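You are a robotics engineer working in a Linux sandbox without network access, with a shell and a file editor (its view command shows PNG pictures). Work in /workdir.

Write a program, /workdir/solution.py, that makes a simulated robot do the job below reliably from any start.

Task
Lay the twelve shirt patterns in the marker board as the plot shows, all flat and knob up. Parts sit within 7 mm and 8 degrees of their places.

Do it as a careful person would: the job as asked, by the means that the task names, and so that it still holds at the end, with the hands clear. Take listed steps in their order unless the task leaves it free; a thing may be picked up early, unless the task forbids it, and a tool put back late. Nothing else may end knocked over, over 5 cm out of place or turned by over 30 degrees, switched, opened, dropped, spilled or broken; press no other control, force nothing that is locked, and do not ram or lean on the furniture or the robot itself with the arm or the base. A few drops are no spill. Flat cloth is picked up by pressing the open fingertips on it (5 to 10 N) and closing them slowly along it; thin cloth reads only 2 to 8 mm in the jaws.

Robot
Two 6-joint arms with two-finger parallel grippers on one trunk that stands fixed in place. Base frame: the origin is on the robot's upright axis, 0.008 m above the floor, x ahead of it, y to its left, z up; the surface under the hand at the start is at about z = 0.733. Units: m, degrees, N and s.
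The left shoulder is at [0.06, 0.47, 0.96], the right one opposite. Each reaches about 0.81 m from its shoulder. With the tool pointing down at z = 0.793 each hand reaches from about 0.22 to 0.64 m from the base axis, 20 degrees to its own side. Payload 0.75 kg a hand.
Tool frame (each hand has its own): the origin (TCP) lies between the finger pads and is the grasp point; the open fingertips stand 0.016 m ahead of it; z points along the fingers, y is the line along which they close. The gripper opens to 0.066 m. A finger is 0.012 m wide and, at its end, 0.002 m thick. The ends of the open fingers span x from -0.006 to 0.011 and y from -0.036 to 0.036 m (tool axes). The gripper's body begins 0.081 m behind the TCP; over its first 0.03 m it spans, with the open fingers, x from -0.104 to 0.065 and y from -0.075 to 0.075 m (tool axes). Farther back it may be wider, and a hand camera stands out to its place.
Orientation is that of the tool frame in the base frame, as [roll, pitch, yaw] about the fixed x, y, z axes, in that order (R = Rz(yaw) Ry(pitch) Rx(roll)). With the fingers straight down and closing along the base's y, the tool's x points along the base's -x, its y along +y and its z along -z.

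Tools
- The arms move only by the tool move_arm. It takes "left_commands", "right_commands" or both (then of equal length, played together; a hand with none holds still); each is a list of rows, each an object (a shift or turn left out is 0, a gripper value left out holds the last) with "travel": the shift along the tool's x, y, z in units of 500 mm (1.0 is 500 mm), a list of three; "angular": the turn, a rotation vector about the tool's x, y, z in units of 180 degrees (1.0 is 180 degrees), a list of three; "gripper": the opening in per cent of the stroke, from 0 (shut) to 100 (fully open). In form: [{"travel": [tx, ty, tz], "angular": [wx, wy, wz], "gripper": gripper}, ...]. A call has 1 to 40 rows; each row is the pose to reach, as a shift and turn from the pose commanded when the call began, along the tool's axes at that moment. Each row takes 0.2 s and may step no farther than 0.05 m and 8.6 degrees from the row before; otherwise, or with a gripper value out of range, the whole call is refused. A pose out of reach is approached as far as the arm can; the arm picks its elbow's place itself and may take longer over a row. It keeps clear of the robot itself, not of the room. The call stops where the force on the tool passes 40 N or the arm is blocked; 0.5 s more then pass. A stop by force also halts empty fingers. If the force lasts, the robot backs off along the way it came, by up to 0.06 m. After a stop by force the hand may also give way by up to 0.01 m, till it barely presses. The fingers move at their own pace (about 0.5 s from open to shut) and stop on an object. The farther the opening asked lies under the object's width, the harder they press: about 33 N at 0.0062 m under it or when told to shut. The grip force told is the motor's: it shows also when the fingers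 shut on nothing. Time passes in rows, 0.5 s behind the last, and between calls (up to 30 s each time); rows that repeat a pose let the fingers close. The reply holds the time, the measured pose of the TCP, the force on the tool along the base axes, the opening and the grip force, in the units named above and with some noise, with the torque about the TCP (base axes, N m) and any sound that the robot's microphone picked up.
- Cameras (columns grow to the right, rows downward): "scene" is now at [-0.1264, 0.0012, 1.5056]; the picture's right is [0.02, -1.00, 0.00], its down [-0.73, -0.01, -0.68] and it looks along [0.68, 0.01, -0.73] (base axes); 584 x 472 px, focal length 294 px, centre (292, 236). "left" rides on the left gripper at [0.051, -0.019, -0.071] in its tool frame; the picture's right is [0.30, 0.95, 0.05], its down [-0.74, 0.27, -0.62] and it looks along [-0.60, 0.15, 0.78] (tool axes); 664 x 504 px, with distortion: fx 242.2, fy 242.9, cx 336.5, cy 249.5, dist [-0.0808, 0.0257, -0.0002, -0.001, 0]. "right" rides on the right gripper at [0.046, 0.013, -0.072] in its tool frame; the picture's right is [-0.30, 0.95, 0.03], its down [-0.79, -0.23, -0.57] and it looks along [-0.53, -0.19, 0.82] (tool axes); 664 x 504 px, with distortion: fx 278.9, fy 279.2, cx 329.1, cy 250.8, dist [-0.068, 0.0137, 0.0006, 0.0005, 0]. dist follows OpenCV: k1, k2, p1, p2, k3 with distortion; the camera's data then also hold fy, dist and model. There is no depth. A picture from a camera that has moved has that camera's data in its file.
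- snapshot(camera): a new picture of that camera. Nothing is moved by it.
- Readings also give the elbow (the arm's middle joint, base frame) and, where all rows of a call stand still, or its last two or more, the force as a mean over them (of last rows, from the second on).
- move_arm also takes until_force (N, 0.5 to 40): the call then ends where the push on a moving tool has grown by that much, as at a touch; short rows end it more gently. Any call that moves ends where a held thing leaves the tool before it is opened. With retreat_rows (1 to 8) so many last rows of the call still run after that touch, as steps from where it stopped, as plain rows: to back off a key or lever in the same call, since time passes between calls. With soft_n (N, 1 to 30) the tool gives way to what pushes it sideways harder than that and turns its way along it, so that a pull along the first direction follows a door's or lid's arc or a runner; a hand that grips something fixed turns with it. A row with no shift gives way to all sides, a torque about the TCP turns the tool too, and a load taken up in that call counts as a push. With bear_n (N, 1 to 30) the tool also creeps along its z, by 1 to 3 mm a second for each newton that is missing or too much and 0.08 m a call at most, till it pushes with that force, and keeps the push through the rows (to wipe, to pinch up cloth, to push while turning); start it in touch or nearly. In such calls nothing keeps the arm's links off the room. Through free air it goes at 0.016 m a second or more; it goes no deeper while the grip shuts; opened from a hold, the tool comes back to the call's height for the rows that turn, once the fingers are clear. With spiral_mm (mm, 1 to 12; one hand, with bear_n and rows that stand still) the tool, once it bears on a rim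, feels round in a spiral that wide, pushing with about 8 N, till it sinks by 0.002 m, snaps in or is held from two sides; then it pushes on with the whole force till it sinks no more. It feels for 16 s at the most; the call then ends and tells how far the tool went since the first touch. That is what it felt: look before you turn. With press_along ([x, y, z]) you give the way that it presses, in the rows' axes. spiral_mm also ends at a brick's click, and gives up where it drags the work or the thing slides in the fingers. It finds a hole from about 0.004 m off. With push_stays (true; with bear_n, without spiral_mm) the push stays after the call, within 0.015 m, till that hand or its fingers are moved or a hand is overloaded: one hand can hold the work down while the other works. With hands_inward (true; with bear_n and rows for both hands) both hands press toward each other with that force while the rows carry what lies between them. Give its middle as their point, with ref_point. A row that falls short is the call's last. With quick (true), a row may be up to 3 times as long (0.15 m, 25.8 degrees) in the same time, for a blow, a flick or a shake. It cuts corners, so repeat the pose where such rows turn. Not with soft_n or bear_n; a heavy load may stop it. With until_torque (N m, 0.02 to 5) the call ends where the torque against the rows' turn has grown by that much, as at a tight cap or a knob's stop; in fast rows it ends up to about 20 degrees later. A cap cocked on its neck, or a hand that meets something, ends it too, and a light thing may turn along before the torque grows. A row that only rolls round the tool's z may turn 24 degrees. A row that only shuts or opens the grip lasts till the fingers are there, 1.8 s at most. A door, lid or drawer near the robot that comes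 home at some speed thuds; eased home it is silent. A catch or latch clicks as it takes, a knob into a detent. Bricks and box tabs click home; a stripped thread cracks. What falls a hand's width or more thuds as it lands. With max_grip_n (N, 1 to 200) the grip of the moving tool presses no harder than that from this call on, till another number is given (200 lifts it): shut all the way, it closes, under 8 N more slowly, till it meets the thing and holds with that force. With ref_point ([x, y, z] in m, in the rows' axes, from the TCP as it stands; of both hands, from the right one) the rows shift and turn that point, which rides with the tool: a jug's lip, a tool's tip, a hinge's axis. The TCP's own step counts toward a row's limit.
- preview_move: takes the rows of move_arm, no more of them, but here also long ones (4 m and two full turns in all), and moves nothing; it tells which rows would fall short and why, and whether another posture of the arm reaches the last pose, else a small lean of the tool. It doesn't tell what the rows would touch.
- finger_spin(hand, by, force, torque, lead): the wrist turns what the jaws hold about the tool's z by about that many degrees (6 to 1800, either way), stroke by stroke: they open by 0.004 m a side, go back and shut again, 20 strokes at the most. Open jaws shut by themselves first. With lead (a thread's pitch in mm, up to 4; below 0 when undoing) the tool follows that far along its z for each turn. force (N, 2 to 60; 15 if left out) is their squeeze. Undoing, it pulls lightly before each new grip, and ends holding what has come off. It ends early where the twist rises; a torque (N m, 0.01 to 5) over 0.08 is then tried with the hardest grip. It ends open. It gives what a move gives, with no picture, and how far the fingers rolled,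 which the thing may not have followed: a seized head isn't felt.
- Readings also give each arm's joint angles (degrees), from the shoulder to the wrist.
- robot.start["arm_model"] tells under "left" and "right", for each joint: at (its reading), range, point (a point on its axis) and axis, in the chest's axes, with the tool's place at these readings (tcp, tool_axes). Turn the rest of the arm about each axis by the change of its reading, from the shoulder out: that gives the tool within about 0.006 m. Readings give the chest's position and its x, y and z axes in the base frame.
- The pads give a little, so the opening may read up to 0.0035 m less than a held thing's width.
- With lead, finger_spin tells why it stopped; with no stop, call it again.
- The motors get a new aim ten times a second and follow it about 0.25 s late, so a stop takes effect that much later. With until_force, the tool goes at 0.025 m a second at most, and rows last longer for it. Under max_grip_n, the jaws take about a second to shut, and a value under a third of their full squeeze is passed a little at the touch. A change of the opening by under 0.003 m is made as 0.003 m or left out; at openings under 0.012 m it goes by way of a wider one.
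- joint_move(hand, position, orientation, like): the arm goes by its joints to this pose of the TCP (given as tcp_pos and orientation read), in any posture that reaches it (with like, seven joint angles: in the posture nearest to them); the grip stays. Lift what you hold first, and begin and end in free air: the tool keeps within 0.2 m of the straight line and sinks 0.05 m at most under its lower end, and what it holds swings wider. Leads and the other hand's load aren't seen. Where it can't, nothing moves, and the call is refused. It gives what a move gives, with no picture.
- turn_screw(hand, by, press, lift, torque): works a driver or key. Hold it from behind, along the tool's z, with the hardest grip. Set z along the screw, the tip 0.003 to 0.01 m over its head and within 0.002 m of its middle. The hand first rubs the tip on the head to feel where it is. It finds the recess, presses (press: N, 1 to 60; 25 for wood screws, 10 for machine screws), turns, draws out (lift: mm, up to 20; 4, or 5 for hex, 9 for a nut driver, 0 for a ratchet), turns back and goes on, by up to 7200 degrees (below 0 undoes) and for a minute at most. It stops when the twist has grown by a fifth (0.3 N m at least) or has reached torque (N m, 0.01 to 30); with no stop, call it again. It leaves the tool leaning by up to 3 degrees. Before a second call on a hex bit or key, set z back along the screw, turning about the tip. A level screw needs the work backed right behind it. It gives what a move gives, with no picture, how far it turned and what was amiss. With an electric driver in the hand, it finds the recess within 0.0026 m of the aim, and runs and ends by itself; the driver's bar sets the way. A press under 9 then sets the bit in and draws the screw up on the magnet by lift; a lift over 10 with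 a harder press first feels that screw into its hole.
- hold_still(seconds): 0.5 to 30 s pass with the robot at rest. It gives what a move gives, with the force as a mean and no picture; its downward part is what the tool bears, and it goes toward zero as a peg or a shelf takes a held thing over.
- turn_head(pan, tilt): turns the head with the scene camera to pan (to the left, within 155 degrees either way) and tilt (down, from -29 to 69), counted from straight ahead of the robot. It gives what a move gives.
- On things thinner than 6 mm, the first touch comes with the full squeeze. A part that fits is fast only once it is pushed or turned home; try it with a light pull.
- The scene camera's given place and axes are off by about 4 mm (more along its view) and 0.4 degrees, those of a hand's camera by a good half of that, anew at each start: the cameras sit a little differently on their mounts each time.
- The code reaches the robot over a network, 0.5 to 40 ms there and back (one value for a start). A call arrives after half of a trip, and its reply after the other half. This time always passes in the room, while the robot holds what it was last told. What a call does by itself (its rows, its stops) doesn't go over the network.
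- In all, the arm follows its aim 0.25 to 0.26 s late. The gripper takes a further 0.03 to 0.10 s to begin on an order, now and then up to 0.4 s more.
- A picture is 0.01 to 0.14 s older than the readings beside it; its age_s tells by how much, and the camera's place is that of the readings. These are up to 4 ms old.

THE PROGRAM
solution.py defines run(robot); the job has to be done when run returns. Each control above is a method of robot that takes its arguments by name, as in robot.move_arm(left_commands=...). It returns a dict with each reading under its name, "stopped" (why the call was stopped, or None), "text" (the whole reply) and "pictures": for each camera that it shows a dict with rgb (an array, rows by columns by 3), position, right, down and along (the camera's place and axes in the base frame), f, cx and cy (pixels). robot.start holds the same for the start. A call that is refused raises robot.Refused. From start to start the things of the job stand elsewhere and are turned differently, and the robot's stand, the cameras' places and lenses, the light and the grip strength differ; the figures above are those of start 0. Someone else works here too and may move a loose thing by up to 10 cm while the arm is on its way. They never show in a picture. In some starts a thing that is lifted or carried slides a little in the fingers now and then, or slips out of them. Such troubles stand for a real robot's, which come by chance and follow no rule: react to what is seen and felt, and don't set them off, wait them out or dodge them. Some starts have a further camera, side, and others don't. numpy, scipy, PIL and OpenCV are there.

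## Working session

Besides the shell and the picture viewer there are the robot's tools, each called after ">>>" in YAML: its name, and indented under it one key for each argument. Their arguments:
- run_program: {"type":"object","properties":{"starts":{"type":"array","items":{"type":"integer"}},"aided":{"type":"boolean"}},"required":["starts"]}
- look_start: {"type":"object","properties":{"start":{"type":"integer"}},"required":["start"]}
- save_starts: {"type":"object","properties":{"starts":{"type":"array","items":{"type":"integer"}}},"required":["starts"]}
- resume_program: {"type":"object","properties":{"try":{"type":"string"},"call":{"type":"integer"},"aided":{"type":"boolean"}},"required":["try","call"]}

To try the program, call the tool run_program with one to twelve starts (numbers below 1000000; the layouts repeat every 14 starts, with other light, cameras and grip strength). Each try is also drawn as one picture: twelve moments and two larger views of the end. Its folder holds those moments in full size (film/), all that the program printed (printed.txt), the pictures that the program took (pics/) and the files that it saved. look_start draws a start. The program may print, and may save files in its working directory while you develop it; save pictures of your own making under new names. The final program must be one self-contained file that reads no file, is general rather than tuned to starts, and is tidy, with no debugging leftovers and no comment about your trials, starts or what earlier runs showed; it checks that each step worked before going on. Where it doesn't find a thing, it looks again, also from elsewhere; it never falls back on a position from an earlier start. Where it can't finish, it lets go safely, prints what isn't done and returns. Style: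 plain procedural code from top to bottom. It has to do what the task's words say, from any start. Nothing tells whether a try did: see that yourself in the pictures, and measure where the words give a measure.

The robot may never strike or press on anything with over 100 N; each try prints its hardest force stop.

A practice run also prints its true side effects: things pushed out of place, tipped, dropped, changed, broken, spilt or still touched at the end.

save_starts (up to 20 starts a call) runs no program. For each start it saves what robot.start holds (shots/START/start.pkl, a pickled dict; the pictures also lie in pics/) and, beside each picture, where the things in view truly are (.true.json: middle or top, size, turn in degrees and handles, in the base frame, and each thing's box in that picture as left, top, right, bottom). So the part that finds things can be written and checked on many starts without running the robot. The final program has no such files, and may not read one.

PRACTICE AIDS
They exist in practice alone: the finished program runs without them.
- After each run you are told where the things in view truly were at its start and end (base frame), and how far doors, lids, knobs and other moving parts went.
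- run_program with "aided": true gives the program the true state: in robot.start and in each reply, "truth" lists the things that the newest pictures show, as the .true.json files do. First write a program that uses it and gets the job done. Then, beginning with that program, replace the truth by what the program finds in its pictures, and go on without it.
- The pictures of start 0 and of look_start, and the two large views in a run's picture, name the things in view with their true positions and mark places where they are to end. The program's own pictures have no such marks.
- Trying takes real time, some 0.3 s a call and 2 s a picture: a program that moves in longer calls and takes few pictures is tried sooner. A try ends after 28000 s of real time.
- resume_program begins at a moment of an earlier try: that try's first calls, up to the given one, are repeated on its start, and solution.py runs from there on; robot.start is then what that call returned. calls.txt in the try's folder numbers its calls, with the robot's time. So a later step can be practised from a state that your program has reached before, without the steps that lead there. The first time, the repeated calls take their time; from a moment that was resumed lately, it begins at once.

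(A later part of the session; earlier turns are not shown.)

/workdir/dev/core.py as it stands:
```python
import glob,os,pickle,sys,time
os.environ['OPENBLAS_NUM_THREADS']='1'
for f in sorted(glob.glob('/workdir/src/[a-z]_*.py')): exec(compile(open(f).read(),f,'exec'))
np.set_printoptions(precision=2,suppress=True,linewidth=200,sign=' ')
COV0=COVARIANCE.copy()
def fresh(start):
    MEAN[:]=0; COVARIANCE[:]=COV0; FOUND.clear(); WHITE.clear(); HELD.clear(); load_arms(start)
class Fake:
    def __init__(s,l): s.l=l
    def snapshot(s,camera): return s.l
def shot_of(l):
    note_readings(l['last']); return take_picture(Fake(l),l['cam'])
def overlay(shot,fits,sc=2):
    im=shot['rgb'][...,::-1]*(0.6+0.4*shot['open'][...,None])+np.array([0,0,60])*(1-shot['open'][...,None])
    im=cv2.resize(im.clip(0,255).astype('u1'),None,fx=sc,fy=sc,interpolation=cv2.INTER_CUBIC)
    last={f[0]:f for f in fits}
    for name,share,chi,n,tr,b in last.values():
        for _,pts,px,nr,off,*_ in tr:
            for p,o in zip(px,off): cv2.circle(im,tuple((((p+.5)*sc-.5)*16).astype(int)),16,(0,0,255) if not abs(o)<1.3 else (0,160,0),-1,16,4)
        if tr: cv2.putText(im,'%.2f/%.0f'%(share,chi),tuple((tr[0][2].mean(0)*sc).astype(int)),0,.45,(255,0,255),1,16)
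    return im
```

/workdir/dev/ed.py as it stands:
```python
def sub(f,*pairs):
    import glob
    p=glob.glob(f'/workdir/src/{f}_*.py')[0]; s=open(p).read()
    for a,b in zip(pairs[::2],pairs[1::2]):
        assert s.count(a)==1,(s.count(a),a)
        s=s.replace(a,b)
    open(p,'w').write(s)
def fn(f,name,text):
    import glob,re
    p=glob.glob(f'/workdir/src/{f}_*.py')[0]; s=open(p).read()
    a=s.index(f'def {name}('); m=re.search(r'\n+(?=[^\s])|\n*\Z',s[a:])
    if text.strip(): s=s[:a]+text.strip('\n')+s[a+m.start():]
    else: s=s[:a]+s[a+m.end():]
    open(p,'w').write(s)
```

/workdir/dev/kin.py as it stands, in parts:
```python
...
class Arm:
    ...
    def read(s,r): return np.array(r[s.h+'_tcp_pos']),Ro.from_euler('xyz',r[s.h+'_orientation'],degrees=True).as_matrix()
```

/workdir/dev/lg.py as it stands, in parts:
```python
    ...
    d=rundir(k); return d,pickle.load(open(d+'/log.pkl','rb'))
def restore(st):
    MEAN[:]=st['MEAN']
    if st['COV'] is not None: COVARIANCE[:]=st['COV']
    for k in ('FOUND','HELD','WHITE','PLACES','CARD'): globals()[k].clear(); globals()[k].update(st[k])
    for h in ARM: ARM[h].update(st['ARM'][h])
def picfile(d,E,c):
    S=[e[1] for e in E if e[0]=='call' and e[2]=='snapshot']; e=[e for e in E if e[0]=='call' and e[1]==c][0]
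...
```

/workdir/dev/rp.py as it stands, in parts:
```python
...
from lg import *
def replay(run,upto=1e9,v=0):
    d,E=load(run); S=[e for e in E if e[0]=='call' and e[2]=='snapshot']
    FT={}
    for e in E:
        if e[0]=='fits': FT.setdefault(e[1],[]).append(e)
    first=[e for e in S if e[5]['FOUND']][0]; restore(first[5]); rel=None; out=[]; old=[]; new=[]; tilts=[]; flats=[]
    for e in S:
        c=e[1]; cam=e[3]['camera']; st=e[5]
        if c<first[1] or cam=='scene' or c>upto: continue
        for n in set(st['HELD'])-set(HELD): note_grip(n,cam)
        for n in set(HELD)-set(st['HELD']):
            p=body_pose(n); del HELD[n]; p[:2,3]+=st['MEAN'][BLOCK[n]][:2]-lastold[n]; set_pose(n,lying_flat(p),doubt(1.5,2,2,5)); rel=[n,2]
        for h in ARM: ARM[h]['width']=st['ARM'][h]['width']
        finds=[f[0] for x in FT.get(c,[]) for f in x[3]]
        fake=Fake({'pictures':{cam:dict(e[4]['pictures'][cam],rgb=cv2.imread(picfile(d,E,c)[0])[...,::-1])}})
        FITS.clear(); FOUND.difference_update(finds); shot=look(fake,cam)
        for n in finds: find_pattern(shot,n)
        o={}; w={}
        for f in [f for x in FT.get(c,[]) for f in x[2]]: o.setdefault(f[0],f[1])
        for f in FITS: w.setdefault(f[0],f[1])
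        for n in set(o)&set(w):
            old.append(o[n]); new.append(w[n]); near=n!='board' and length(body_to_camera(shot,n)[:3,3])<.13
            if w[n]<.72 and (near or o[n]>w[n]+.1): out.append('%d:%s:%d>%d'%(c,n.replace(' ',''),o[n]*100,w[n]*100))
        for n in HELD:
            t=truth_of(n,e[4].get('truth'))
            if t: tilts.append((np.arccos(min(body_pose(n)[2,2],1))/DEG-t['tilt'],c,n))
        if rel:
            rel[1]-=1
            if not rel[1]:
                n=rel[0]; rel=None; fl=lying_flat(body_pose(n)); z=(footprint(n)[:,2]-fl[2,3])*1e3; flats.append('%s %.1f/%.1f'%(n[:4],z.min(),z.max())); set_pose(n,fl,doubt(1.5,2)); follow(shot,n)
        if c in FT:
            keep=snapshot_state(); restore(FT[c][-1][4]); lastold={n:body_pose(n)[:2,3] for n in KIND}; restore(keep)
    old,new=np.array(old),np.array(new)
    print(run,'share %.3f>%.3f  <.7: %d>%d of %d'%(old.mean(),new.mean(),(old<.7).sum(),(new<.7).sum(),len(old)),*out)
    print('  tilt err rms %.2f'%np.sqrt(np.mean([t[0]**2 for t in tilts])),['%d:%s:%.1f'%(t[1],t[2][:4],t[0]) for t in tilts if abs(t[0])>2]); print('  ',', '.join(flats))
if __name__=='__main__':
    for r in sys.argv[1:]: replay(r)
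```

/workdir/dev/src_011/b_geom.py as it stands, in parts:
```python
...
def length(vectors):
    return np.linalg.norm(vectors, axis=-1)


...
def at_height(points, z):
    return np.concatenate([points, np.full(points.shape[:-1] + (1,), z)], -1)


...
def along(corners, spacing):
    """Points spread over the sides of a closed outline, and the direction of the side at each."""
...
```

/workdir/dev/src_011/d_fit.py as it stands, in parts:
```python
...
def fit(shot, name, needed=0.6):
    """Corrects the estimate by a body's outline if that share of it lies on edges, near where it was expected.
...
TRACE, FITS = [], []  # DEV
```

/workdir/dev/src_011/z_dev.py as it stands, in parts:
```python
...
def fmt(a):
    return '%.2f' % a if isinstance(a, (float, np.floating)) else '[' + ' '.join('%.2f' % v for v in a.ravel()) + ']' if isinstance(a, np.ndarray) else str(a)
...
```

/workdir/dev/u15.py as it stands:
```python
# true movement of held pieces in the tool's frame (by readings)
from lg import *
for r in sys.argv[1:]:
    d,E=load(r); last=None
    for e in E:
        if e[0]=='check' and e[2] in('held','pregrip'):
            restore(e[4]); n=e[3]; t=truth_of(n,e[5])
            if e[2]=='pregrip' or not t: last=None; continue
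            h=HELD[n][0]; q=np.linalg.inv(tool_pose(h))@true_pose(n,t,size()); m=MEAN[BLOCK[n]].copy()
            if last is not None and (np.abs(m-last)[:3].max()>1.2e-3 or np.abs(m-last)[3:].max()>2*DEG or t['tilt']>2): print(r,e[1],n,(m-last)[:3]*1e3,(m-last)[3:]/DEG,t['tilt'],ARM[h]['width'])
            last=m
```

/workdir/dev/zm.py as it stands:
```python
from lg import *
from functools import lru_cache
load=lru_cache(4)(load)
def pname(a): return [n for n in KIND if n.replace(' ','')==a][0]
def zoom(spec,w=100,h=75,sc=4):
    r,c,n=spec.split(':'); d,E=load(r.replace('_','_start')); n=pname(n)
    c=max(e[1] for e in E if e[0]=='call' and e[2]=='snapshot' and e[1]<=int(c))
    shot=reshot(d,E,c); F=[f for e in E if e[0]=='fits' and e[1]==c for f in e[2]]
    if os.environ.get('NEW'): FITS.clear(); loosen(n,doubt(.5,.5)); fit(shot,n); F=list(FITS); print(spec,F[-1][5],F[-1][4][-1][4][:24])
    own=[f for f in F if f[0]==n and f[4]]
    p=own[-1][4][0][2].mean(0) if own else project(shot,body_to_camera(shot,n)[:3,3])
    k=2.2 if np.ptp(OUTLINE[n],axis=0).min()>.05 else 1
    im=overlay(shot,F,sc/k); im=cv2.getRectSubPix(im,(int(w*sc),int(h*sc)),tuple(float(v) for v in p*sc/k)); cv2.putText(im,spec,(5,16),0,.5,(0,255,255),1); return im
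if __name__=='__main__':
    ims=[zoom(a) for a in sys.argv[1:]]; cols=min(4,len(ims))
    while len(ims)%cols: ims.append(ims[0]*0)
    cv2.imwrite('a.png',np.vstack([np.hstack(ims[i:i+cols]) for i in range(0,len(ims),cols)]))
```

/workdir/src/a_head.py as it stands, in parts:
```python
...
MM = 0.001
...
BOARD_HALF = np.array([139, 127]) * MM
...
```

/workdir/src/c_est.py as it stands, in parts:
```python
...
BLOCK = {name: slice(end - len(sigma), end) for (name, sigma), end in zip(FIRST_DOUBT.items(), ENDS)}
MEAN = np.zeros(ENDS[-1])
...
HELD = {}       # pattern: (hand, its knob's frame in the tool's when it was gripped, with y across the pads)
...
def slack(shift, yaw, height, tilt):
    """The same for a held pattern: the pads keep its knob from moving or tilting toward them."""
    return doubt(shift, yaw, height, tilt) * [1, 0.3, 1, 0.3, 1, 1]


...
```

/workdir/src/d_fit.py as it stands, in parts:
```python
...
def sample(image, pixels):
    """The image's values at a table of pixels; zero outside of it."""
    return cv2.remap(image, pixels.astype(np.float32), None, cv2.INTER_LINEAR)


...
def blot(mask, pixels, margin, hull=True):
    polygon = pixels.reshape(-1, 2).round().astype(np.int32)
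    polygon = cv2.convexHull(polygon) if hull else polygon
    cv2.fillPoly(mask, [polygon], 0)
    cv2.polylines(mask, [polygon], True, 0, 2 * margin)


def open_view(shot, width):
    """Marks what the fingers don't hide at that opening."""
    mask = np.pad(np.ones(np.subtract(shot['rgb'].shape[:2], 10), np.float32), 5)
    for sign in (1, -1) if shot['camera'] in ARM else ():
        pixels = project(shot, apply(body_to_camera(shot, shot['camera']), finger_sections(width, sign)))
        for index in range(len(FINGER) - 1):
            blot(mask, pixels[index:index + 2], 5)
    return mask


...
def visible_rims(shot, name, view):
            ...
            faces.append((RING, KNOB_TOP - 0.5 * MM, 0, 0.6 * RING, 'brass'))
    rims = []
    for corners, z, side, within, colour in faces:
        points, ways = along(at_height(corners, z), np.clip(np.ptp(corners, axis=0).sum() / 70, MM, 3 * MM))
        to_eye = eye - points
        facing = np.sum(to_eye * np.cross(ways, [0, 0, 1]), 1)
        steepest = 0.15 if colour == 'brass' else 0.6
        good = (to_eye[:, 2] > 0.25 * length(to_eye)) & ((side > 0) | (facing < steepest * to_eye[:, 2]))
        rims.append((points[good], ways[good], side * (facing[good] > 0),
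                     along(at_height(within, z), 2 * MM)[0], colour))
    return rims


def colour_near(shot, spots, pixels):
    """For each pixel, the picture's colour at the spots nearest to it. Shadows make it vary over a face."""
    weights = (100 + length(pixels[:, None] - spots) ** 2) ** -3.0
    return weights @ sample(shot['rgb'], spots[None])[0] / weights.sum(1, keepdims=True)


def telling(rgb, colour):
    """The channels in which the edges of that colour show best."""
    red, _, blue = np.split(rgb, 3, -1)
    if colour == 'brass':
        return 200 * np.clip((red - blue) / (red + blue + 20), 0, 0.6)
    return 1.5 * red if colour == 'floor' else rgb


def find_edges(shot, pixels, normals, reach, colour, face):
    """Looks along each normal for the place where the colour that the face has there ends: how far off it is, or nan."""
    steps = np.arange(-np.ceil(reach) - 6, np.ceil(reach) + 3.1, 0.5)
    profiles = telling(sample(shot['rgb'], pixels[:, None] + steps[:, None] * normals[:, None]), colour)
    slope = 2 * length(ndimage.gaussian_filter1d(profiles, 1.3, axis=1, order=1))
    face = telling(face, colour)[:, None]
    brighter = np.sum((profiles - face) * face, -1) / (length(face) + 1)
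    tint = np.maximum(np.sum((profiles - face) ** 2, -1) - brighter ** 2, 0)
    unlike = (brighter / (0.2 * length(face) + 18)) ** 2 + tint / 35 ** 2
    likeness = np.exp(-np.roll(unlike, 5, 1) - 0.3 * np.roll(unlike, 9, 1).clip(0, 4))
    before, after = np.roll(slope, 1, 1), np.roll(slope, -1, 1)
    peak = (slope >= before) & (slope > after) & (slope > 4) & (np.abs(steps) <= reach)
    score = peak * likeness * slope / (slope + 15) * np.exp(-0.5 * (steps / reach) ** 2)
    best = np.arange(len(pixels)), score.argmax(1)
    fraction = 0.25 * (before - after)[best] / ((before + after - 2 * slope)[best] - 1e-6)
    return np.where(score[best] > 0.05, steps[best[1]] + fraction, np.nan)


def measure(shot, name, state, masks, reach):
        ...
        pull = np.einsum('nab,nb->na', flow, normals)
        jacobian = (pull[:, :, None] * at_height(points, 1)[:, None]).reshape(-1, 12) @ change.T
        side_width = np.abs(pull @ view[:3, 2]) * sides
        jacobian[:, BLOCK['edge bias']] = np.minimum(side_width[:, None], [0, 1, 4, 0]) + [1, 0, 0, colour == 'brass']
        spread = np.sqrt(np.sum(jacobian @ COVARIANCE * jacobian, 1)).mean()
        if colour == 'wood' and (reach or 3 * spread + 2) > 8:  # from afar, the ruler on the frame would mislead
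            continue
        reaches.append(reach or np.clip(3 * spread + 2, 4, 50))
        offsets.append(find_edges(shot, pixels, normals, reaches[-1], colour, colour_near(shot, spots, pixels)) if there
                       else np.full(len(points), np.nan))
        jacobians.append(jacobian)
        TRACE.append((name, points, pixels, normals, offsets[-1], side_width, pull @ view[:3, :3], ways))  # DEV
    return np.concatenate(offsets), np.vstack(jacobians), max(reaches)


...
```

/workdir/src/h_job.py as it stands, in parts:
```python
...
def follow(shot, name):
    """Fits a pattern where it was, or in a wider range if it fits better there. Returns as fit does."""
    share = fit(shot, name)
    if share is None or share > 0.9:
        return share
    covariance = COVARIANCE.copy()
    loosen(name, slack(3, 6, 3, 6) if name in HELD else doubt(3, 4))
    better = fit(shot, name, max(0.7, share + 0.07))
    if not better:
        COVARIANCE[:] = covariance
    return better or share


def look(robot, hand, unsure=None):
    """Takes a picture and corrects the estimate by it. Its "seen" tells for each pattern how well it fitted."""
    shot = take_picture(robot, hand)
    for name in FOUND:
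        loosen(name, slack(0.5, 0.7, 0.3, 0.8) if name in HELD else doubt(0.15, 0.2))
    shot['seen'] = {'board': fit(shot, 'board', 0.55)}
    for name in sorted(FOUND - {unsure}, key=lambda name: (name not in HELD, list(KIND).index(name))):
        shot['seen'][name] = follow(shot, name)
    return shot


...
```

```bash
cd /workdir/dev && python3 - <<'E'
s=open('lg.py').read()
s=s.replace("""def restore(st):
""","""def restore(st):
    k=len(MEAN)-len(st['MEAN'])
    if k:
        st['MEAN']=np.insert(st['MEAN'],[4]*k,0)
        if st['COV'] is not None: st['COV']=np.insert(np.insert(st['COV'],[4]*k,0,0),[4]*k,0,1)
""")
open('lg.py','w').write(s)
E
python3 lg.py 011_start2 575 607 1 | grep -E "held|grip" ; python3 lg.py 011_start2 645 670 1 | grep -E "held|grip"; python3 u15.py 011_start1 011_start2 011_start6
(python3 rp.py 011_start1 011_start2 > o1.txt 2>&1 &  python3 rp.py 011_start3 011_start6 > o2.txt 2>&1; wait); cat o1.txt o2.txt
```

```text
579 pregrip sleeve 2 err [4.57 -4.50 -0.26] -0.9 tilt 0/0.0 z [0.736, 0.755]
580 grip 9.90
582 held sleeve 2 err [4.54 -5.66 -0.89] -0.9 tilt 0/0.3 z [0.789, 0.808] slid [0.29 0.12 0.24] [0.01 -0.29 -0.04]
584 held sleeve 2 err [-0.17 -2.22 3.81] -0.4 tilt 0/0.3 z [0.781, 0.8] slid [-1.16 -0.61 -0.32] [-0.20 -0.14 0.02]
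587 held sleeve 2 err [0.72 -1.73 3.55] -0.2 tilt 0/0.3 z [0.763, 0.782] slid [-1.20 -0.59 -0.43] [-0.26 -0.05 0.05]
589 held sleeve 2 err [0.73 -2.28 4.17] -0.2 tilt 0/0.4 z [0.749, 0.768] slid [-1.11 -0.57 -0.57] [-0.13 0.32 0.05]
593 held sleeve 2 err [0.52 -1.80 3.41] -0.6 tilt 0/0.1 z [0.745, 0.764] slid [-1.38 -0.65 -0.87] [-0.27 0.70 0.07]
602 held sleeve 2 err [0.39 -2.20 2.18] -0.9 tilt 0/0.6 z [0.745, 0.764] slid [-1.19 -0.61 -1.86] [0.14 1.05 -0.88]
652 pregrip back err [-0.56 -5.33 -0.43] -0.3 tilt 0/0.0 z [0.736, 0.755]
653 grip 9.90
655 held back err [-0.64 -6.63 -1.18] -0.5 tilt 0/0.0 z [0.791, 0.809] slid [-0.13 0.06 -0.23] [0.08 -0.08 -0.01]
658 held back err [2.53 -4.51 2.23] -1.0 tilt 0/0.6 z [0.78, 0.801] slid [0.74 -0.38 -0.92] [0.06 -0.64 2.10]
661 held back err [2.73 -3.12 0.81] -0.1 tilt 0/0.7 z [0.767, 0.786] slid [-0.06 -0.01 -2.44] [-0.03 -0.13 2.20]
663 held back err [1.88 -3.54 -0.96] -1.0 tilt 0/0.0 z [0.753, 0.773] slid [-0.03 0.04 -2.53] [0.08 -0.09 2.19]
669 held back err [2.27 -3.72 -0.56] -0.1 tilt 0/0.2 z [0.745, 0.765] slid [-0.05 0.02 -2.36] [-0.05 -0.06 2.23]
670 held back err [2.25 -3.73 -0.50] -0.1 tilt 0/0.3 z [0.745, 0.765] slid [-0.06 0.02 -2.35] [-0.07 -0.07 2.23]
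011_start1 63 cuff 2 [-0.1   1.31  0.3 ] [-1.19  0.04  0.24] 1 0.0095
011_start1 448 collar stand [-0.1   0.23  0.  ] [-0.05 -0.1   2.35] 3 0.0098
011_start1 450 collar stand [ 1.47 -0.01 -0.39] [ 0.19 -0.84  0.39] 3 0.0098
011_start1 610 sleeve 1 [ 0.02 -0.05 -2.49] [-0.71  0.22 -4.28] 1 0.0098
011_start2 124 cuff 1 [ 0.06 -0.08  0.32] [ 1.92  0.09  7.39] 0 0.0099
011_start2 415 collar [-0.1  -0.29  0.04] [-0.11  0.08  3.78] 3 0.0099
011_start2 453 yoke [ 0.12 -0.08 -0.06] [ 0.76 -0.94 -0.36] 3 0.0099
011_start2 455 yoke [-0.09  0.68 -0.64] [-1.45  1.15  0.87] 3 0.0099
011_start2 584 sleeve 2 [-1.45 -0.72 -0.57] [-0.21  0.15  0.06] 0 0.0099
011_start2 658 back [ 0.87 -0.45 -0.69] [-0.02 -0.55  2.11] 0 0.0099
011_start2 661 back [-0.8   0.38 -1.52] [-0.09  0.51  0.09] 0 0.0099
011_start6 174 pocket 1 [ 0.03  1.21 -0.16] [-0.15  0.24  0.2 ] 1 0.0104
011_start1 share 0.904>0.893  <.7: 45>40 of 582 71:collarstand:85>53 116:cuff2:98>71 247:cuff1:88>62 249:cuff1:72>69 461:sleeve2:91>26 461:sleeve1:91>38 464:sleeve2:78>16 464:collarstand:97>12 610:sleeve1:42>25 783:back:100>0 785:sleeve2:100>0 785:back:100>0 785:sleeve1:100>0
  tilt err rms 1.10 ['95:cuff:2.7', '99:cuff:3.3', '101:cuff:3.7', '127:cuff:2.5', '132:cuff:3.2', '245:cuff:3.4', '247:cuff:2.9', '249:cuff:3.9', '474:coll:2.4']
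   cuff 0.0/0.0, cuff 0.0/0.0, cuff 0.0/0.0, pock 0.0/0.0, pock 0.0/0.0, pock 0.0/0.0, cuff 0.0/0.0, cuff 0.0/0.0, cuff 0.0/0.0, cuff 0.0/0.0, cuff 0.0/0.0, coll 0.0/0.0, coll 0.0/0.0, coll 0.0/0.0, coll 0.0/0.0, yoke 0.0/0.0, slee 0.0/0.0, righ 0.0/0.0, slee 0.0/0.0, left 0.0/0.0, back 0.0/0.0
011_start2 share 0.913>0.897  <.7: 35>39 of 510 124:cuff1:28>29 127:cuff1:91>46 141:board:69>58 530:cuff2:100>0 530:sleeve1:99>0 530:collarstand:100>0 530:collar:100>0 530:yoke:98>0 570:board:74>53 574:board:70>58 584:sleeve2:73>70 607:rightfront:100>0 673:back:100>0 673:leftfront:100>0 675:sleeve2:100>0 675:leftfront:100>0 675:sleeve1:100>0 675:back:100>0 675:board:74>59
  tilt err rms 1.70 ['121:cuff:2.8', '124:cuff:10.6', '127:cuff:2.8', '237:pock:4.2', '240:pock:5.3', '244:pock:4.8', '248:pock:3.6', '257:pock:2.7']
   cuff 0.0/0.0, cuff 0.0/0.0, pock 0.0/0.0, pock 0.0/0.0, pock 0.0/0.0, pock 0.0/0.0, cuff 0.0/0.0, cuff 0.0/0.0, coll 0.0/0.0, coll 0.0/0.0, coll 0.0/0.0, yoke 0.0/0.0, yoke 0.0/0.0, slee 0.0/0.0, righ 0.0/0.0, slee 0.0/0.0, left 0.0/0.0, back 0.0/0.0
011_start3 share 0.916>0.894  <.7: 24>52 of 521 36:board:90>71 101:board:71>55 223:board:84>56 225:board:83>57 227:board:82>55 230:pocket2:86>62 230:board:85>60 239:board:83>55 242:board:84>44 244:board:86>43 248:leftfront:97>61 356:board:78>65 382:collar:37>71 406:board:86>70 412:board:83>71 418:board:86>70 425:board:96>70 436:board:90>70 504:collar:100>0 545:board:81>71 550:board:80>63 553:board:90>64 580:rightfront:100>0 582:board:53>38 624:board:79>67 638:board:74>64 655:board:81>70 686:back:100>0 691:rightfront:100>0 691:back:94>0 691:leftfront:100>0 719:back:100>0
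  tilt err rms 2.29 ['225:pock:6.5', '227:pock:6.5', '290:cuff:2.4', '328:coll:2.6', '330:coll:2.5', '333:coll:2.9', '348:coll:2.1', '356:coll:2.9', '382:coll:11.0', '384:coll:-7.5', '386:coll:-7.8', '388:coll:-7.4', '391:coll:-7.2']
   cuff 0.0/0.0, pock 0.0/0.0, pock 0.0/0.0, pock 0.0/0.0, cuff 0.0/0.0, coll 0.0/0.0, coll 0.0/0.0, coll 0.0/0.0, yoke 0.0/0.0, slee 0.0/0.0, righ 0.0/0.0, righ 0.0/0.0, slee 0.0/0.0, left 0.0/0.0, left 0.0/0.0, back 0.0/0.0, pock 0.0/0.0
011_start6 share 0.908>0.904  <.7: 40>39 of 537 55:yoke:100>41 196:pocket1:46>35 530:board:79>69 557:board:77>67 625:sleeve2:95>68 828:back:97>0
  tilt err rms 0.86 ['202:pock:3.4', '408:coll:2.0']
   cuff 0.0/0.0, pock 0.0/0.0, pock 0.0/0.0, pock 0.0/0.0, pock 0.0/0.0, cuff 0.0/0.0, cuff 0.0/0.0, cuff 0.0/0.0, coll 0.0/0.0, coll 0.0/0.0, coll 0.0/0.0, yoke 0.0/0.0, yoke 0.0/0.0, slee 0.0/0.0, righ 0.0/0.0, slee 0.0/0.0, left 0.0/0.0, back 0.0/0.0
```

```bash
cd /workdir/dev && sed -i "s/        c=e\[1\]; cam=e\[3\]\['camera'\]; st=e\[5\]/        c=e[1]; cam=e[3]['camera']; st=e[5]; keep=snapshot_state(); restore(st); restore(keep)/" rp.py && sed -i "s/def pname(a): return \[n for n in KIND if/def pname(a): return [n for n in [*KIND,'board'] if/; s/k=2.2 if/k=6 if n=='board' else 3.5 if/; s/>.05 else 1$/>.05 else 1.5/; s/,F\[-1\]\[4\]\[-1\]\[4\]\[:24\]//" zm.py && NEW=1 python3 zm.py 011_3:225:board 011_3:242:board 011_2:570:board 011_3:582:board 011_3:382:collar 011_3:221:pocket2 011_2:124:cuff1 011_2:237:pocket1 011_1:247:cuff1 011_6:196:pocket1 011_6:55:yoke 011_1:610:sleeve1
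```

```text
011_3:225:board [ 0.08  0.    0.    0.  ]
011_3:242:board [ 0.07  0.    0.    0.  ]
011_2:570:board [-0.13  0.    0.    0.  ]
011_3:582:board [-0.18  0.    0.    0.  ]
011_3:382:collar [ 0.01  0.05  0.12  1.53]
011_3:221:pocket2 [ 0.17  0.38  0.99  0.  ]
011_2:124:cuff1 [ 0.7   0.05  0.03  2.97]
011_2:237:pocket1 [ 0.18  0.05  0.11  0.  ]
011_1:247:cuff1 [ 0.04  0.13  0.43  0.26]
011_6:196:pocket1 [ 0.04  0.24  0.41  0.52]
011_6:55:yoke [-0.01 -0.24  0.69  0.  ]
011_1:610:sleeve1 [-0.13 -0.13 -0.08  0.  ]
```

View /workdir/dev/a.png

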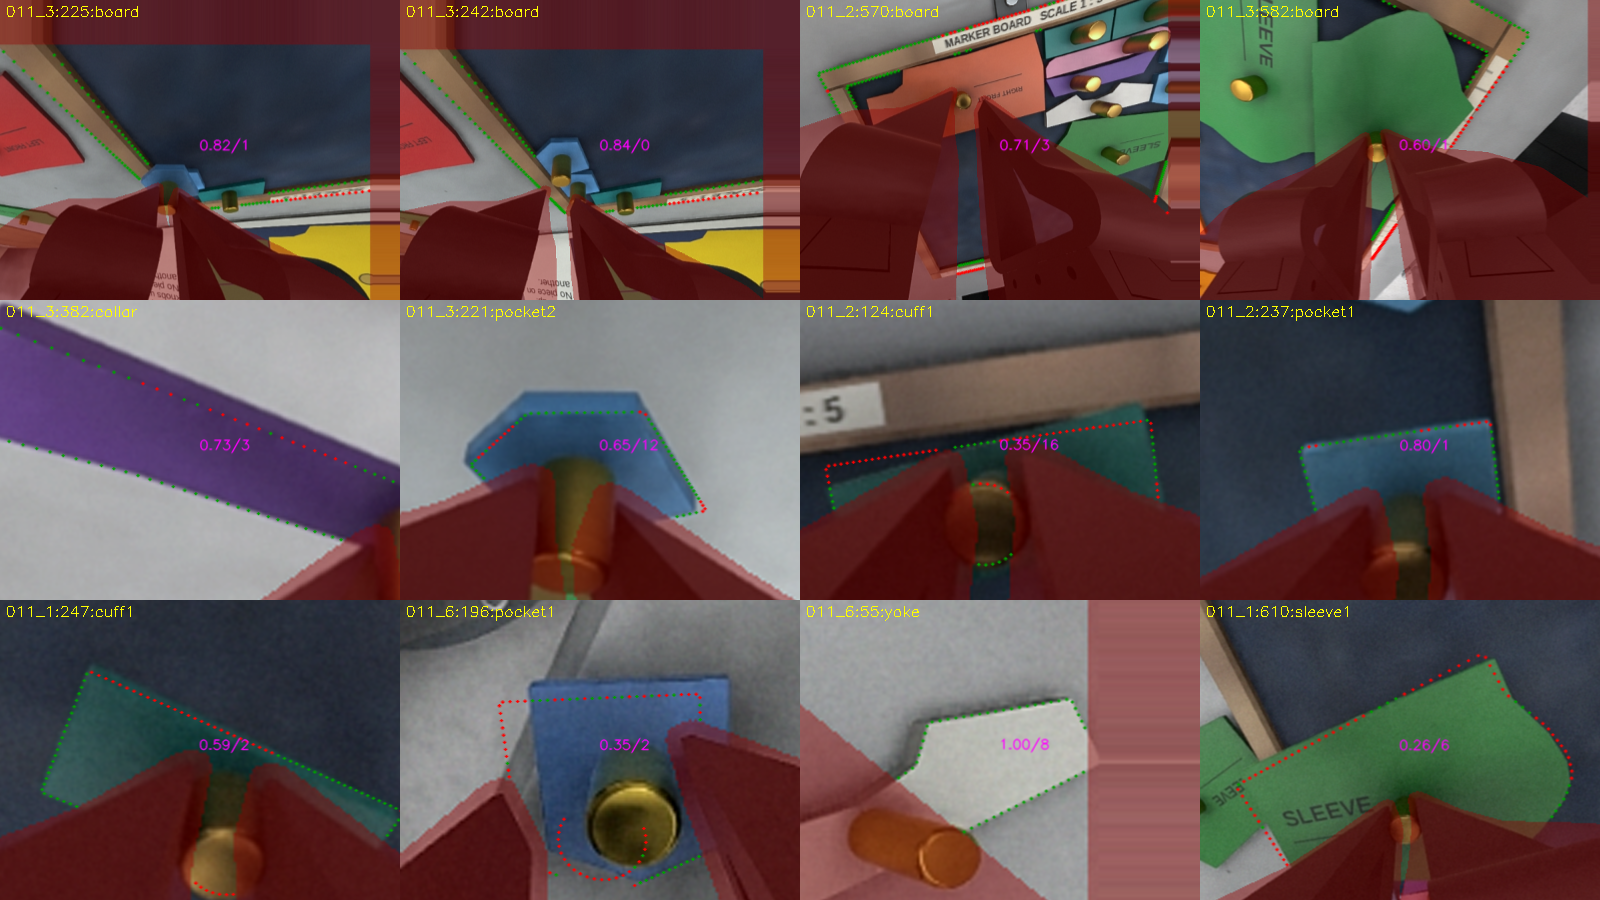

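```bash
cd /workdir/dev && python3 - <<'E'
from ed import *
sub('d',"""        rims.append((points[good], ways[good], side * (facing[good] > 0),
                     along(at_height(within, z), 2 * MM)[0], colour))
""","""        sides, within = side * (facing > 0), along(at_height(within, z), 2 * MM)[0]
        if name in HELD:  # in the air the sides are as bright as the top, so it is their lower edge that shows
            points[:, 2] -= sides
            within = np.vstack([within, points[sides > 0] + [0, 0, side / 2]])
        rims.append((points[good], ways[good], sides[good], within, colour))
""")
E
(python3 rp.py 011_start1 011_start2 > o1.txt 2>&1 &  python3 rp.py 011_start3 011_start6 > o2.txt 2>&1; wait); cat o1.txt o2.txt
```

```text
011_start1 share 0.932>0.922  <.7: 52>52 of 935 71:collarstand:85>40 116:cuff2:98>58 461:cuff1:100>59 461:sleeve2:91>26 461:sleeve1:91>17 461:pocket2:100>0 464:collarstand:97>15 464:sleeve2:78>18 476:cuff1:100>30 496:cuff2:99>39 548:collar:96>67 551:collar:96>61 588:yoke:95>67 610:sleeve1:42>30 692:sleeve2:98>52
  tilt err rms 1.99 ['65:cuff:2.2', '87:cuff:2.1', '95:cuff:2.8', '99:cuff:3.4', '101:cuff:3.7', '127:cuff:2.5', '132:cuff:3.1', '156:pock:9.1', '164:pock:8.3', '169:pock:6.2', '519:coll:2.5', '554:coll:2.2', '588:yoke:8.5', '593:yoke:8.3']
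   cuff -0.7/0.3, cuff -1.0/-0.0, cuff -0.5/-0.3, pock -0.0/0.4, pock -0.5/-0.1, pock -0.3/0.4, cuff -0.6/0.1, cuff -0.1/0.0, cuff -0.5/-0.1, cuff 0.0/0.5, cuff -0.7/-0.1, coll -0.3/0.8, coll -0.0/1.0, coll -0.6/0.3, coll 0.1/0.4, yoke 0.1/0.4, slee -0.4/-0.1, righ -0.0/0.2, slee -0.6/-0.2, left -0.7/0.2, back 0.0/0.5
011_start2 share 0.935>0.932  <.7: 42>39 of 819 124:cuff1:28>30 134:cuff1:92>52 141:board:69>56 248:pocket1:98>9 304:cuff2:95>69 313:cuff2:98>63 319:cuff2:92>61 389:board:85>70 420:collar:93>66 455:yoke:96>69 478:yoke:91>60 488:yoke:91>59 491:yoke:92>44 496:yoke:93>44 519:sleeve1:93>68 570:board:74>47 584:sleeve2:73>70
  tilt err rms 1.40 ['101:cuff:2.6', '103:cuff:2.2', '121:cuff:2.3', '124:cuff:3.8', '455:yoke:7.1', '496:yoke:6.1']
   cuff -0.7/-0.2, cuff -0.4/0.2, pock -0.1/0.1, pock 0.2/0.6, pock -0.8/0.0, pock -0.0/0.5, cuff -0.6/0.5, cuff -0.5/-0.2, coll -0.3/0.9, coll -0.0/0.8, coll -0.1/0.3, yoke -0.1/0.4, yoke -0.2/0.5, slee -0.2/0.1, righ -0.3/0.4, slee -0.4/-0.2, left 0.0/0.2, back 0.1/0.6
011_start3 share 0.948>0.938  <.7: 29>51 of 1070 36:board:90>71 101:board:71>55 223:board:84>56 225:board:83>58 227:board:82>55 230:board:85>54 239:board:83>52 242:board:84>43 244:leftfront:100>63 244:pocket2:99>33 244:pocket1:100>32 244:cuff2:100>63 258:pocket1:51>39 296:cuff1:98>65 301:cuff1:98>47 307:cuff1:98>49 394:pocket2:79>71 425:collar:85>60 429:collar:90>55 433:collar:85>54 545:board:81>71 550:board:80>63 553:board:90>64 699:pocket1:95>62 701:pocket1:93>38 703:pocket1:83>68 705:pocket1:96>47 708:pocket1:81>46 709:pocket1:81>50
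  tilt err rms 0.78 ['230:pock:-3.3']
   cuff -0.6/0.0, pock -0.3/-0.0, pock -0.6/-0.6, pock 0.5/0.9, cuff 0.0/0.6, coll 0.5/1.1, coll -0.3/-0.2, coll -0.0/0.1, yoke -0.4/-0.0, slee -0.0/0.4, righ -0.5/0.1, righ 0.1/0.1, slee 0.1/0.2, left -0.7/0.1, left -0.2/0.1, back 0.1/0.2, pock 0.9/1.3
011_start6 share 0.930>0.927  <.7: 54>59 of 1153 55:cuff1:86>58 55:yoke:100>38 80:board:68>53 95:pocket2:82>57 97:pocket2:82>42 121:pocket2:92>57 134:pocket2:100>63 154:pocket2:90>67 196:pocket1:46>37 220:pocket1:85>71 351:collarstand:96>65 354:collarstand:94>50 691:leftfront:96>54 694:leftfront:95>48 700:leftfront:100>53 708:leftfront:100>56 788:collar:91>59 809:collar:98>21 832:collar:91>64
  tilt err rms 1.13 ['220:pock:6.0', '224:pock:4.9']
   cuff -0.8/-0.4, pock -0.1/0.3, pock 0.0/0.2, pock -0.5/-0.3, pock -0.1/0.3, cuff -1.0/-0.4, cuff -0.6/-0.3, cuff -2.4/-1.6, coll 0.1/1.2, coll 0.0/0.2, coll -0.4/-0.3, yoke -1.1/-0.5, yoke -0.4/0.2, slee -0.3/-0.1, righ 0.0/0.0, slee -0.1/0.0, left 0.0/0.1, back -0.0/0.3
```

```bash
cd /workdir/dev && python3 - <<'E'
from ed import *
sub('d',"""        sides, within = side * (facing > 0), along(at_height(within, z), 2 * MM)[0]
        if name in HELD:  # in the air the sides are as bright as the top, so it is their lower edge that shows
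            points[:, 2] -= sides
            within = np.vstack([within, points[sides > 0] + [0, 0, side / 2]])
        rims.append((points[good], ways[good], sides[good], within, colour))
""","""        rims.append((points[good], ways[good], side * (facing[good] > 0),
                     along(at_height(within, z), 2 * MM)[0], colour))
""",
"""        offsets.append(find_edges(shot, pixels, normals, reaches[-1], colour, colour_near(shot, spots, pixels)) if there
""","""        offsets.append(find_edges(shot, pixels, normals, side_width, reaches[-1], colour, spots) if there
""")
fn('d','colour_near','')
fn('d','find_edges','''
def find_edges(shot, pixels, normals, side_width, reach, colour, spots):
    """Looks along each normal for the end of the face: how far off it is, or nan. Shadows make a face's colour
    vary, so it is taken from the nearest of some spots on it. A lit side looks like the face: an edge with
    another hue beyond it is more likely the side's lower one."""
    steps = np.arange(-np.ceil(reach) - 6, np.ceil(reach + side_width.max()) + 4.1, 0.5)
    profiles = telling(sample(shot['rgb'], pixels[:, None] + steps[:, None] * normals[:, None]), colour)
    nearness = (100 + length(pixels[:, None] - spots) ** 2) ** -3.0
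    face = telling(nearness @ sample(shot['rgb'], spots[None])[0] / nearness.sum(1)[:, None], colour)[:, None]
    brightness = np.sum(profiles * face, -1) / (length(face) + 1e-3)
    tint = np.maximum(length(profiles) ** 2 - brightness ** 2, 0)
    unlike = ((brightness - length(face)) / (0.2 * length(face) + 18)) ** 2 + tint / 35 ** 2
    face_within = np.exp(-np.roll(unlike, 5, 1) - 0.3 * np.roll(unlike, 9, 1).clip(0, 4))
    hue_beyond = np.roll(np.exp(-tint / (0.14 * brightness + 3) ** 2), -4, 1)
    slope = 2 * length(ndimage.gaussian_filter1d(profiles, 1.3, axis=1, order=1))
    before, after = np.roll(slope, 1, 1), np.roll(slope, -1, 1)
    strength = (slope >= before) * (slope > after) * (slope > 4) * face_within * slope / (slope + 15)
    peaks = steps + 0.25 * (before - after) / np.minimum(before + after - 2 * slope, -1e-6)
    wide = (side_width[:, None] > 3) & (colour != 'wood')
    offsets = np.hstack([peaks, peaks - side_width[:, None]])
    scores = np.hstack([strength * (1 - 0.7 * wide * (1 - hue_beyond)), strength * wide * (1 - 0.7 * hue_beyond)])
    scores *= (np.abs(offsets) <= reach) * np.exp(-0.5 * (offsets / reach) ** 2)
    best = np.arange(len(pixels)), scores.argmax(1)
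    return np.where(scores[best] > 0.04, offsets[best], np.nan)
''')
E
(python3 rp.py 011_start1 011_start2 > o1.txt 2>&1 &  python3 rp.py 011_start3 011_start6 > o2.txt 2>&1; wait); cat o1.txt o2.txt
```

```text
011_start1 share 0.932>0.926  <.7: 52>45 of 934 71:collarstand:85>61 116:cuff2:98>71 461:cuff1:100>67 461:pocket2:100>0 461:sleeve1:91>35 461:sleeve2:91>26 464:sleeve2:78>28 464:collarstand:97>14 474:sleeve1:99>69 476:cuff1:100>26 496:cuff2:99>39 610:sleeve1:42>25 706:pocket2:100>57 706:sleeve2:100>70
  tilt err rms 0.97 ['65:cuff:2.1', '95:cuff:2.9', '99:cuff:3.3', '101:cuff:3.6', '127:cuff:2.1', '132:cuff:2.4', '474:coll:2.3']
   cuff -0.7/0.3, cuff -1.0/-0.0, cuff -0.5/-0.3, pock -0.0/0.4, pock -0.4/-0.0, pock -0.3/0.4, cuff -0.6/0.1, cuff -0.1/0.0, cuff -0.5/-0.1, cuff 0.0/0.5, cuff -0.8/-0.1, coll -0.3/0.8, coll 0.3/0.3, coll -0.6/0.2, coll 0.1/0.3, yoke 0.1/0.4, slee -0.4/-0.0, righ -0.1/0.1, slee -0.5/-0.1, left -0.7/0.2, back 0.0/0.5
011_start2 share 0.935>0.937  <.7: 42>32 of 818 124:cuff1:28>28 127:cuff1:91>44 141:board:69>58 389:board:85>51 389:pocket1:59>34 389:pocket2:42>45 397:cuff2:86>58 504:pocket2:98>60 570:board:74>48 584:sleeve2:73>68 658:back:67>71
  tilt err rms 1.70 ['121:cuff:2.8', '124:cuff:10.6', '127:cuff:2.8', '237:pock:4.1', '240:pock:5.2', '244:pock:4.9', '248:pock:3.6', '257:pock:2.7', '415:coll:-2.3']
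   cuff -0.7/-0.2, cuff -0.4/0.2, pock -0.0/0.2, pock 0.2/0.7, pock -0.8/0.0, pock 0.0/0.5, cuff -0.6/0.5, cuff -0.5/-0.2, coll -0.3/0.9, coll 0.2/1.0, coll -0.1/0.4, yoke -0.1/0.4, yoke -0.2/0.5, slee -0.1/0.1, righ -0.3/0.4, slee -0.5/-0.2, left 0.0/0.2, back -0.1/0.5
011_start3 share 0.948>0.940  <.7: 29>44 of 1070 49:board:95>68 105:board:71>45 111:board:72>48 118:board:85>67 123:cuff2:100>68 223:board:84>55 225:board:83>60 227:board:82>54 230:board:85>57 239:board:83>55 242:board:84>42 244:board:86>46 248:pocket1:100>34 248:cuff2:98>62 248:leftfront:97>61 258:pocket1:51>39 394:pocket2:79>71 403:cuff1:100>38 507:collar:88>71 509:pocket2:85>62 509:collarstand:100>65 545:board:81>71 550:board:80>64 553:board:90>64 655:sleeve2:100>71 682:cuff1:98>67
  tilt err rms 1.22 ['290:cuff:2.6', '328:coll:2.6', '330:coll:2.4', '333:coll:2.9', '348:coll:2.3', '356:coll:2.9', '384:coll:4.4', '386:coll:4.5', '388:coll:4.1']
   cuff -0.3/0.2, pock -0.2/0.1, pock -0.2/-0.0, pock 0.5/0.9, cuff 0.0/0.6, coll 0.5/1.1, coll -0.3/-0.2, coll -0.1/0.1, yoke -0.4/0.0, slee -0.0/0.4, righ -0.6/0.1, righ 0.1/0.2, slee 0.1/0.2, left -0.8/0.1, left -0.2/0.1, back 0.1/0.2, pock 0.9/1.3
011_start6 share 0.930>0.930  <.7: 54>51 of 1152 55:yoke:100>39 196:pocket1:46>37 496:cuff2:100>68 500:pocket1:90>71 562:leftfront:94>70 566:pocket1:77>57 617:collar:90>55 631:sleeve1:100>68 745:cuff1:84>67 778:cuff2:95>25 788:collar:91>57 809:collar:98>22 832:collar:91>48 841:cuff2:75>62
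  tilt err rms 0.85 ['202:pock:3.3']
   cuff -0.7/-0.4, pock -0.1/0.3, pock 0.0/0.3, pock -0.5/-0.3, pock -0.1/0.3, cuff -1.1/-0.4, cuff -0.6/-0.3, cuff -2.4/-1.6, coll -0.1/1.2, coll -0.0/0.1, coll -0.3/-0.1, yoke -1.2/-0.6, yoke -0.1/0.5, slee -0.3/-0.1, righ 0.0/0.0, slee -0.1/0.0, left 0.1/0.1, back -0.1/0.3
```

```bash
cd /workdir/dev && python3 - <<'E'
s=open('rp.py').read()
s=s.replace("def replay(run,upto=1e9,v=0):","def replay(run,shows=(),upto=1e9):")
s=s.replace("        o={}; w={}\n","""        if any(0<=k-c<14 for k in shows): print(c,' '.join('%s:%d/%d'%(f[0][:3]+f[0][-1],f[1]*100,f[2]) for f in FITS),*[fmt(MEAN[BLOCK[n]]*np.repeat([1e3,57.3],3)) for n in HELD])
        if c in shows: im=overlay(shot,FITS,1.5)[60:510,100:900]; cv2.putText(im,str(c),(5,22),0,.7,(0,255,255),2); cv2.imwrite('rp_%s_%d.png'%(run,c),im)
        o={}; w={}
""")
s=s.replace("    old,new=np.array","    if shows: return\n    old,new=np.array")
s=s.replace("    for r in sys.argv[1:]: replay(r)","    for r in sys.argv[1:]:\n        r,*c=r.split(':'); c=list(map(int,c)); replay(r,c,max(c,default=1e9))")
open('rp.py','w').write(s)
E
cat > mt.py <<'E'
import glob,cv2,numpy as np,os
fs=sorted(glob.glob('rp_*.png')); ims=[cv2.imread(f) for f in fs]; [os.remove(f) for f in fs]
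if len(ims)%2: ims.append(ims[0]*0)
cv2.imwrite('a.png',np.vstack([np.hstack(ims[i:i+2]) for i in range(0,len(ims),2)]))
E
(python3 rp.py 011_start1:461 > o1.txt 2>&1 &  python3 rp.py 011_start3:223 011_start2:124:237 > o2.txt 2>&1; wait); cat o1.txt o2.txt; python3 mt.py
```

```text
448 boad:93/1 cold:78/13 cold:100/7 back:100/0 rigt:92/0 sle2:93/14 cuf1:100/1 poc2:100/0 [-0.70 0.16 1.02 -0.95 -2.89 -28.79]
450 boad:98/0 cold:100/1 sle2:84/2 sle2:84/0 [-0.81 0.13 0.83 -0.86 -2.80 -28.82]
457 boad:92/1 sle2:83/1 sle2:82/0 cold:97/6 poc2:100/0
459 boad:86/0 back:96/0 sle2:71/2 sle2:95/8 cold:97/3 cuf1:100/0 cuf2:100/0 poc1:100/0 poc2:100/0
461 boad:57/6 sle1:35/16 sle1:99/16 sle2:26/14 sle2:91/24 cuf1:67/11 cuf1:100/7 poc2:0/0 poc2:0/0 cold:100/8
212 boad:99/4 sle1:88/6 sle1:86/1 yoke:95/7 poc2:99/1
214 sle1:100/0 yoke:81/7 yoke:81/6 poc2:96/1
218 boad:98/1 yoke:74/3 yoke:75/4 poc2:94/6
221 boad:100/0 poc2:93/1 back:90/0 yoke:99/8 [0.13 0.12 -0.23 -0.18 1.01 -45.76]
223 boad:55/3 poc2:90/5 left:95/17 sle2:97/4 cuf2:100/7 poc1:100/7 [0.12 0.40 -0.18 -0.40 1.02 -44.88]
112 boad:66/5 left:96/7 sle1:77/3 sle1:74/5 cuf1:96/14
115 boad:80/2 cuf1:100/9
118 boad:72/3 cuf1:100/17
121 boad:62/2 cuf1:93/3 [0.23 -0.15 0.00 -0.17 -2.88 90.19]
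124 boad:75/10 cuf1:28/2 cuf1:74/7 back:100/2 [-2.82 -0.45 0.70 -0.52 10.05 89.77]
226 boad:70/2 rigt:100/0 yoke:98/0 poc1:100/1
229 boad:100/1 poc1:100/0
232 boad:94/1 poc1:90/1
235 boad:79/3 poc1:87/0 poc1:87/0 [-1.11 -0.06 0.08 0.06 -0.36 90.12]
237 boad:89/3 poc1:79/0 poc1:87/1 back:100/0 sle1:98/0 cuf1:99/12 poc2:100/2 [-1.26 -0.29 0.19 1.04 4.23 86.79]
```

View /workdir/dev/a.png

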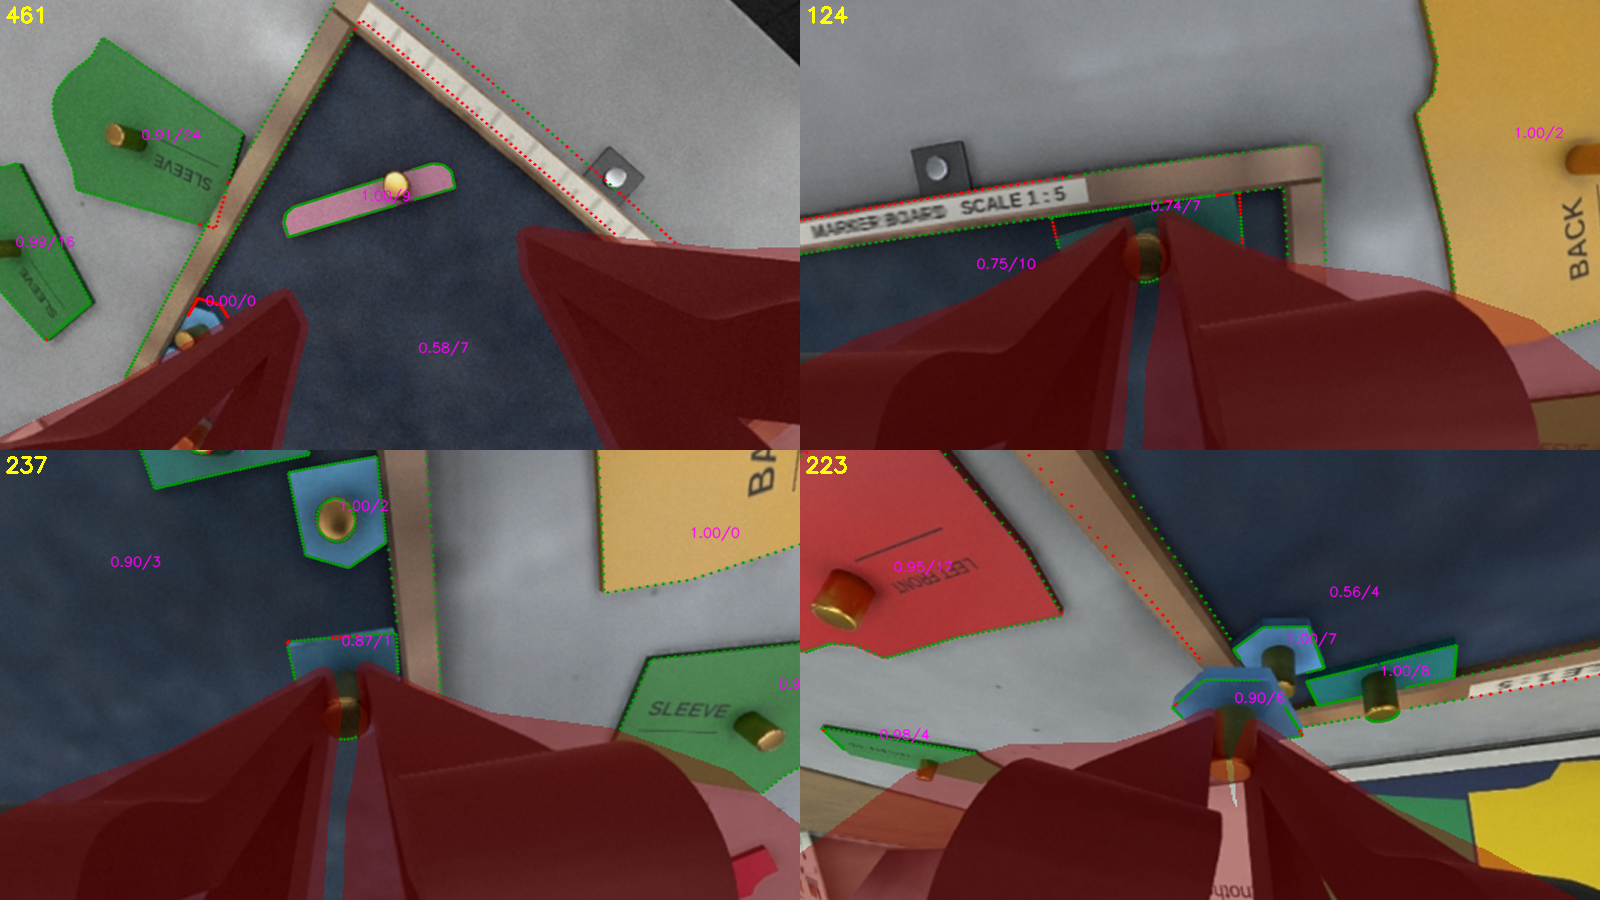

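```bash
cd /workdir/dev && python3 - <<'E'
from ed import *
sub('d',"tint / 35 ** 2","tint / (0.1 * length(face) + 9) ** 2",
"""        rims.append((points[good], ways[good], side""","""        if colour == 'wood':  # a ruler covers the frame's near side, and a label the middle of the far one
            good &= (np.abs(points[:, 0]) > 0.08) & (points[:, 1] > -BOARD_HALF[1])
        rims.append((points[good], ways[good], side""",
"blot(mask, pixels[index:index + 2], 5)","blot(mask, pixels[index:index + 2], 5 if index else 3)")
sub('h',"slack(3, 6, 3, 6)","slack(2, 8, 2.5, 4)","max(0.7, share + 0.07)","max(0.72, share + 0.1)","fit(shot, 'board', 0.55)","fit(shot, 'board', 0.7)")
E
(python3 rp.py 011_start1 011_start2 > o1.txt 2>&1 &  python3 rp.py 011_start3 011_start6 > o2.txt 2>&1; wait); cat o1.txt o2.txt | grep -v "^   [a-z]"
```

```text
011_start1 share 0.934>0.960  <.7: 46>22 of 931 56:cuff2:100>69 496:cuff2:99>38 610:sleeve1:42>24 706:sleeve2:100>70 706:pocket2:100>69
  tilt err rms 1.22 ['65:cuff:2.1', '95:cuff:2.8', '99:cuff:3.3', '101:cuff:3.8', '127:cuff:2.1', '132:cuff:2.7', '352:cuff:2.5', '354:cuff:3.2', '376:cuff:2.1', '382:cuff:2.1', '393:cuff:2.1', '474:coll:2.4']
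011_start2 share 0.935>0.965  <.7: 42>12 of 817 124:cuff1:28>38 389:pocket1:59>36 389:pocket2:42>43 397:cuff2:86>59 562:board:44>30 567:board:43>30 584:sleeve2:73>67
  tilt err rms 0.87 ['121:cuff:3.1', '124:cuff:2.7', '244:pock:2.3']
011_start3 share 0.948>0.964  <.7: 28>11 of 1069 49:board:95>70 223:board:84>66 258:pocket1:51>40 399:cuff1:82>65 509:pocket2:85>62 509:collarstand:100>62 655:yoke:100>68 655:sleeve2:100>71 682:cuff1:98>69
  tilt err rms 0.95 ['290:cuff:2.3', '328:coll:2.1', '330:coll:2.3', '333:coll:2.9', '348:coll:2.4', '356:coll:3.0']
011_start6 share 0.930>0.947  <.7: 54>45 of 1148 196:pocket1:46>27 464:cuff2:97>71 496:cuff2:100>68 500:pocket1:90>71 560:cuff2:81>71 564:cuff2:88>64 566:pocket1:77>66 592:cuff2:73>52 604:pocket1:76>61 631:sleeve1:100>70 745:cuff1:84>62 788:collar:91>56 809:collar:98>21 832:collar:91>43
  tilt err rms 0.89 ['202:pock:2.5', '363:coll:2.3', '365:coll:2.3', '406:coll:2.0', '408:coll:2.0']
```

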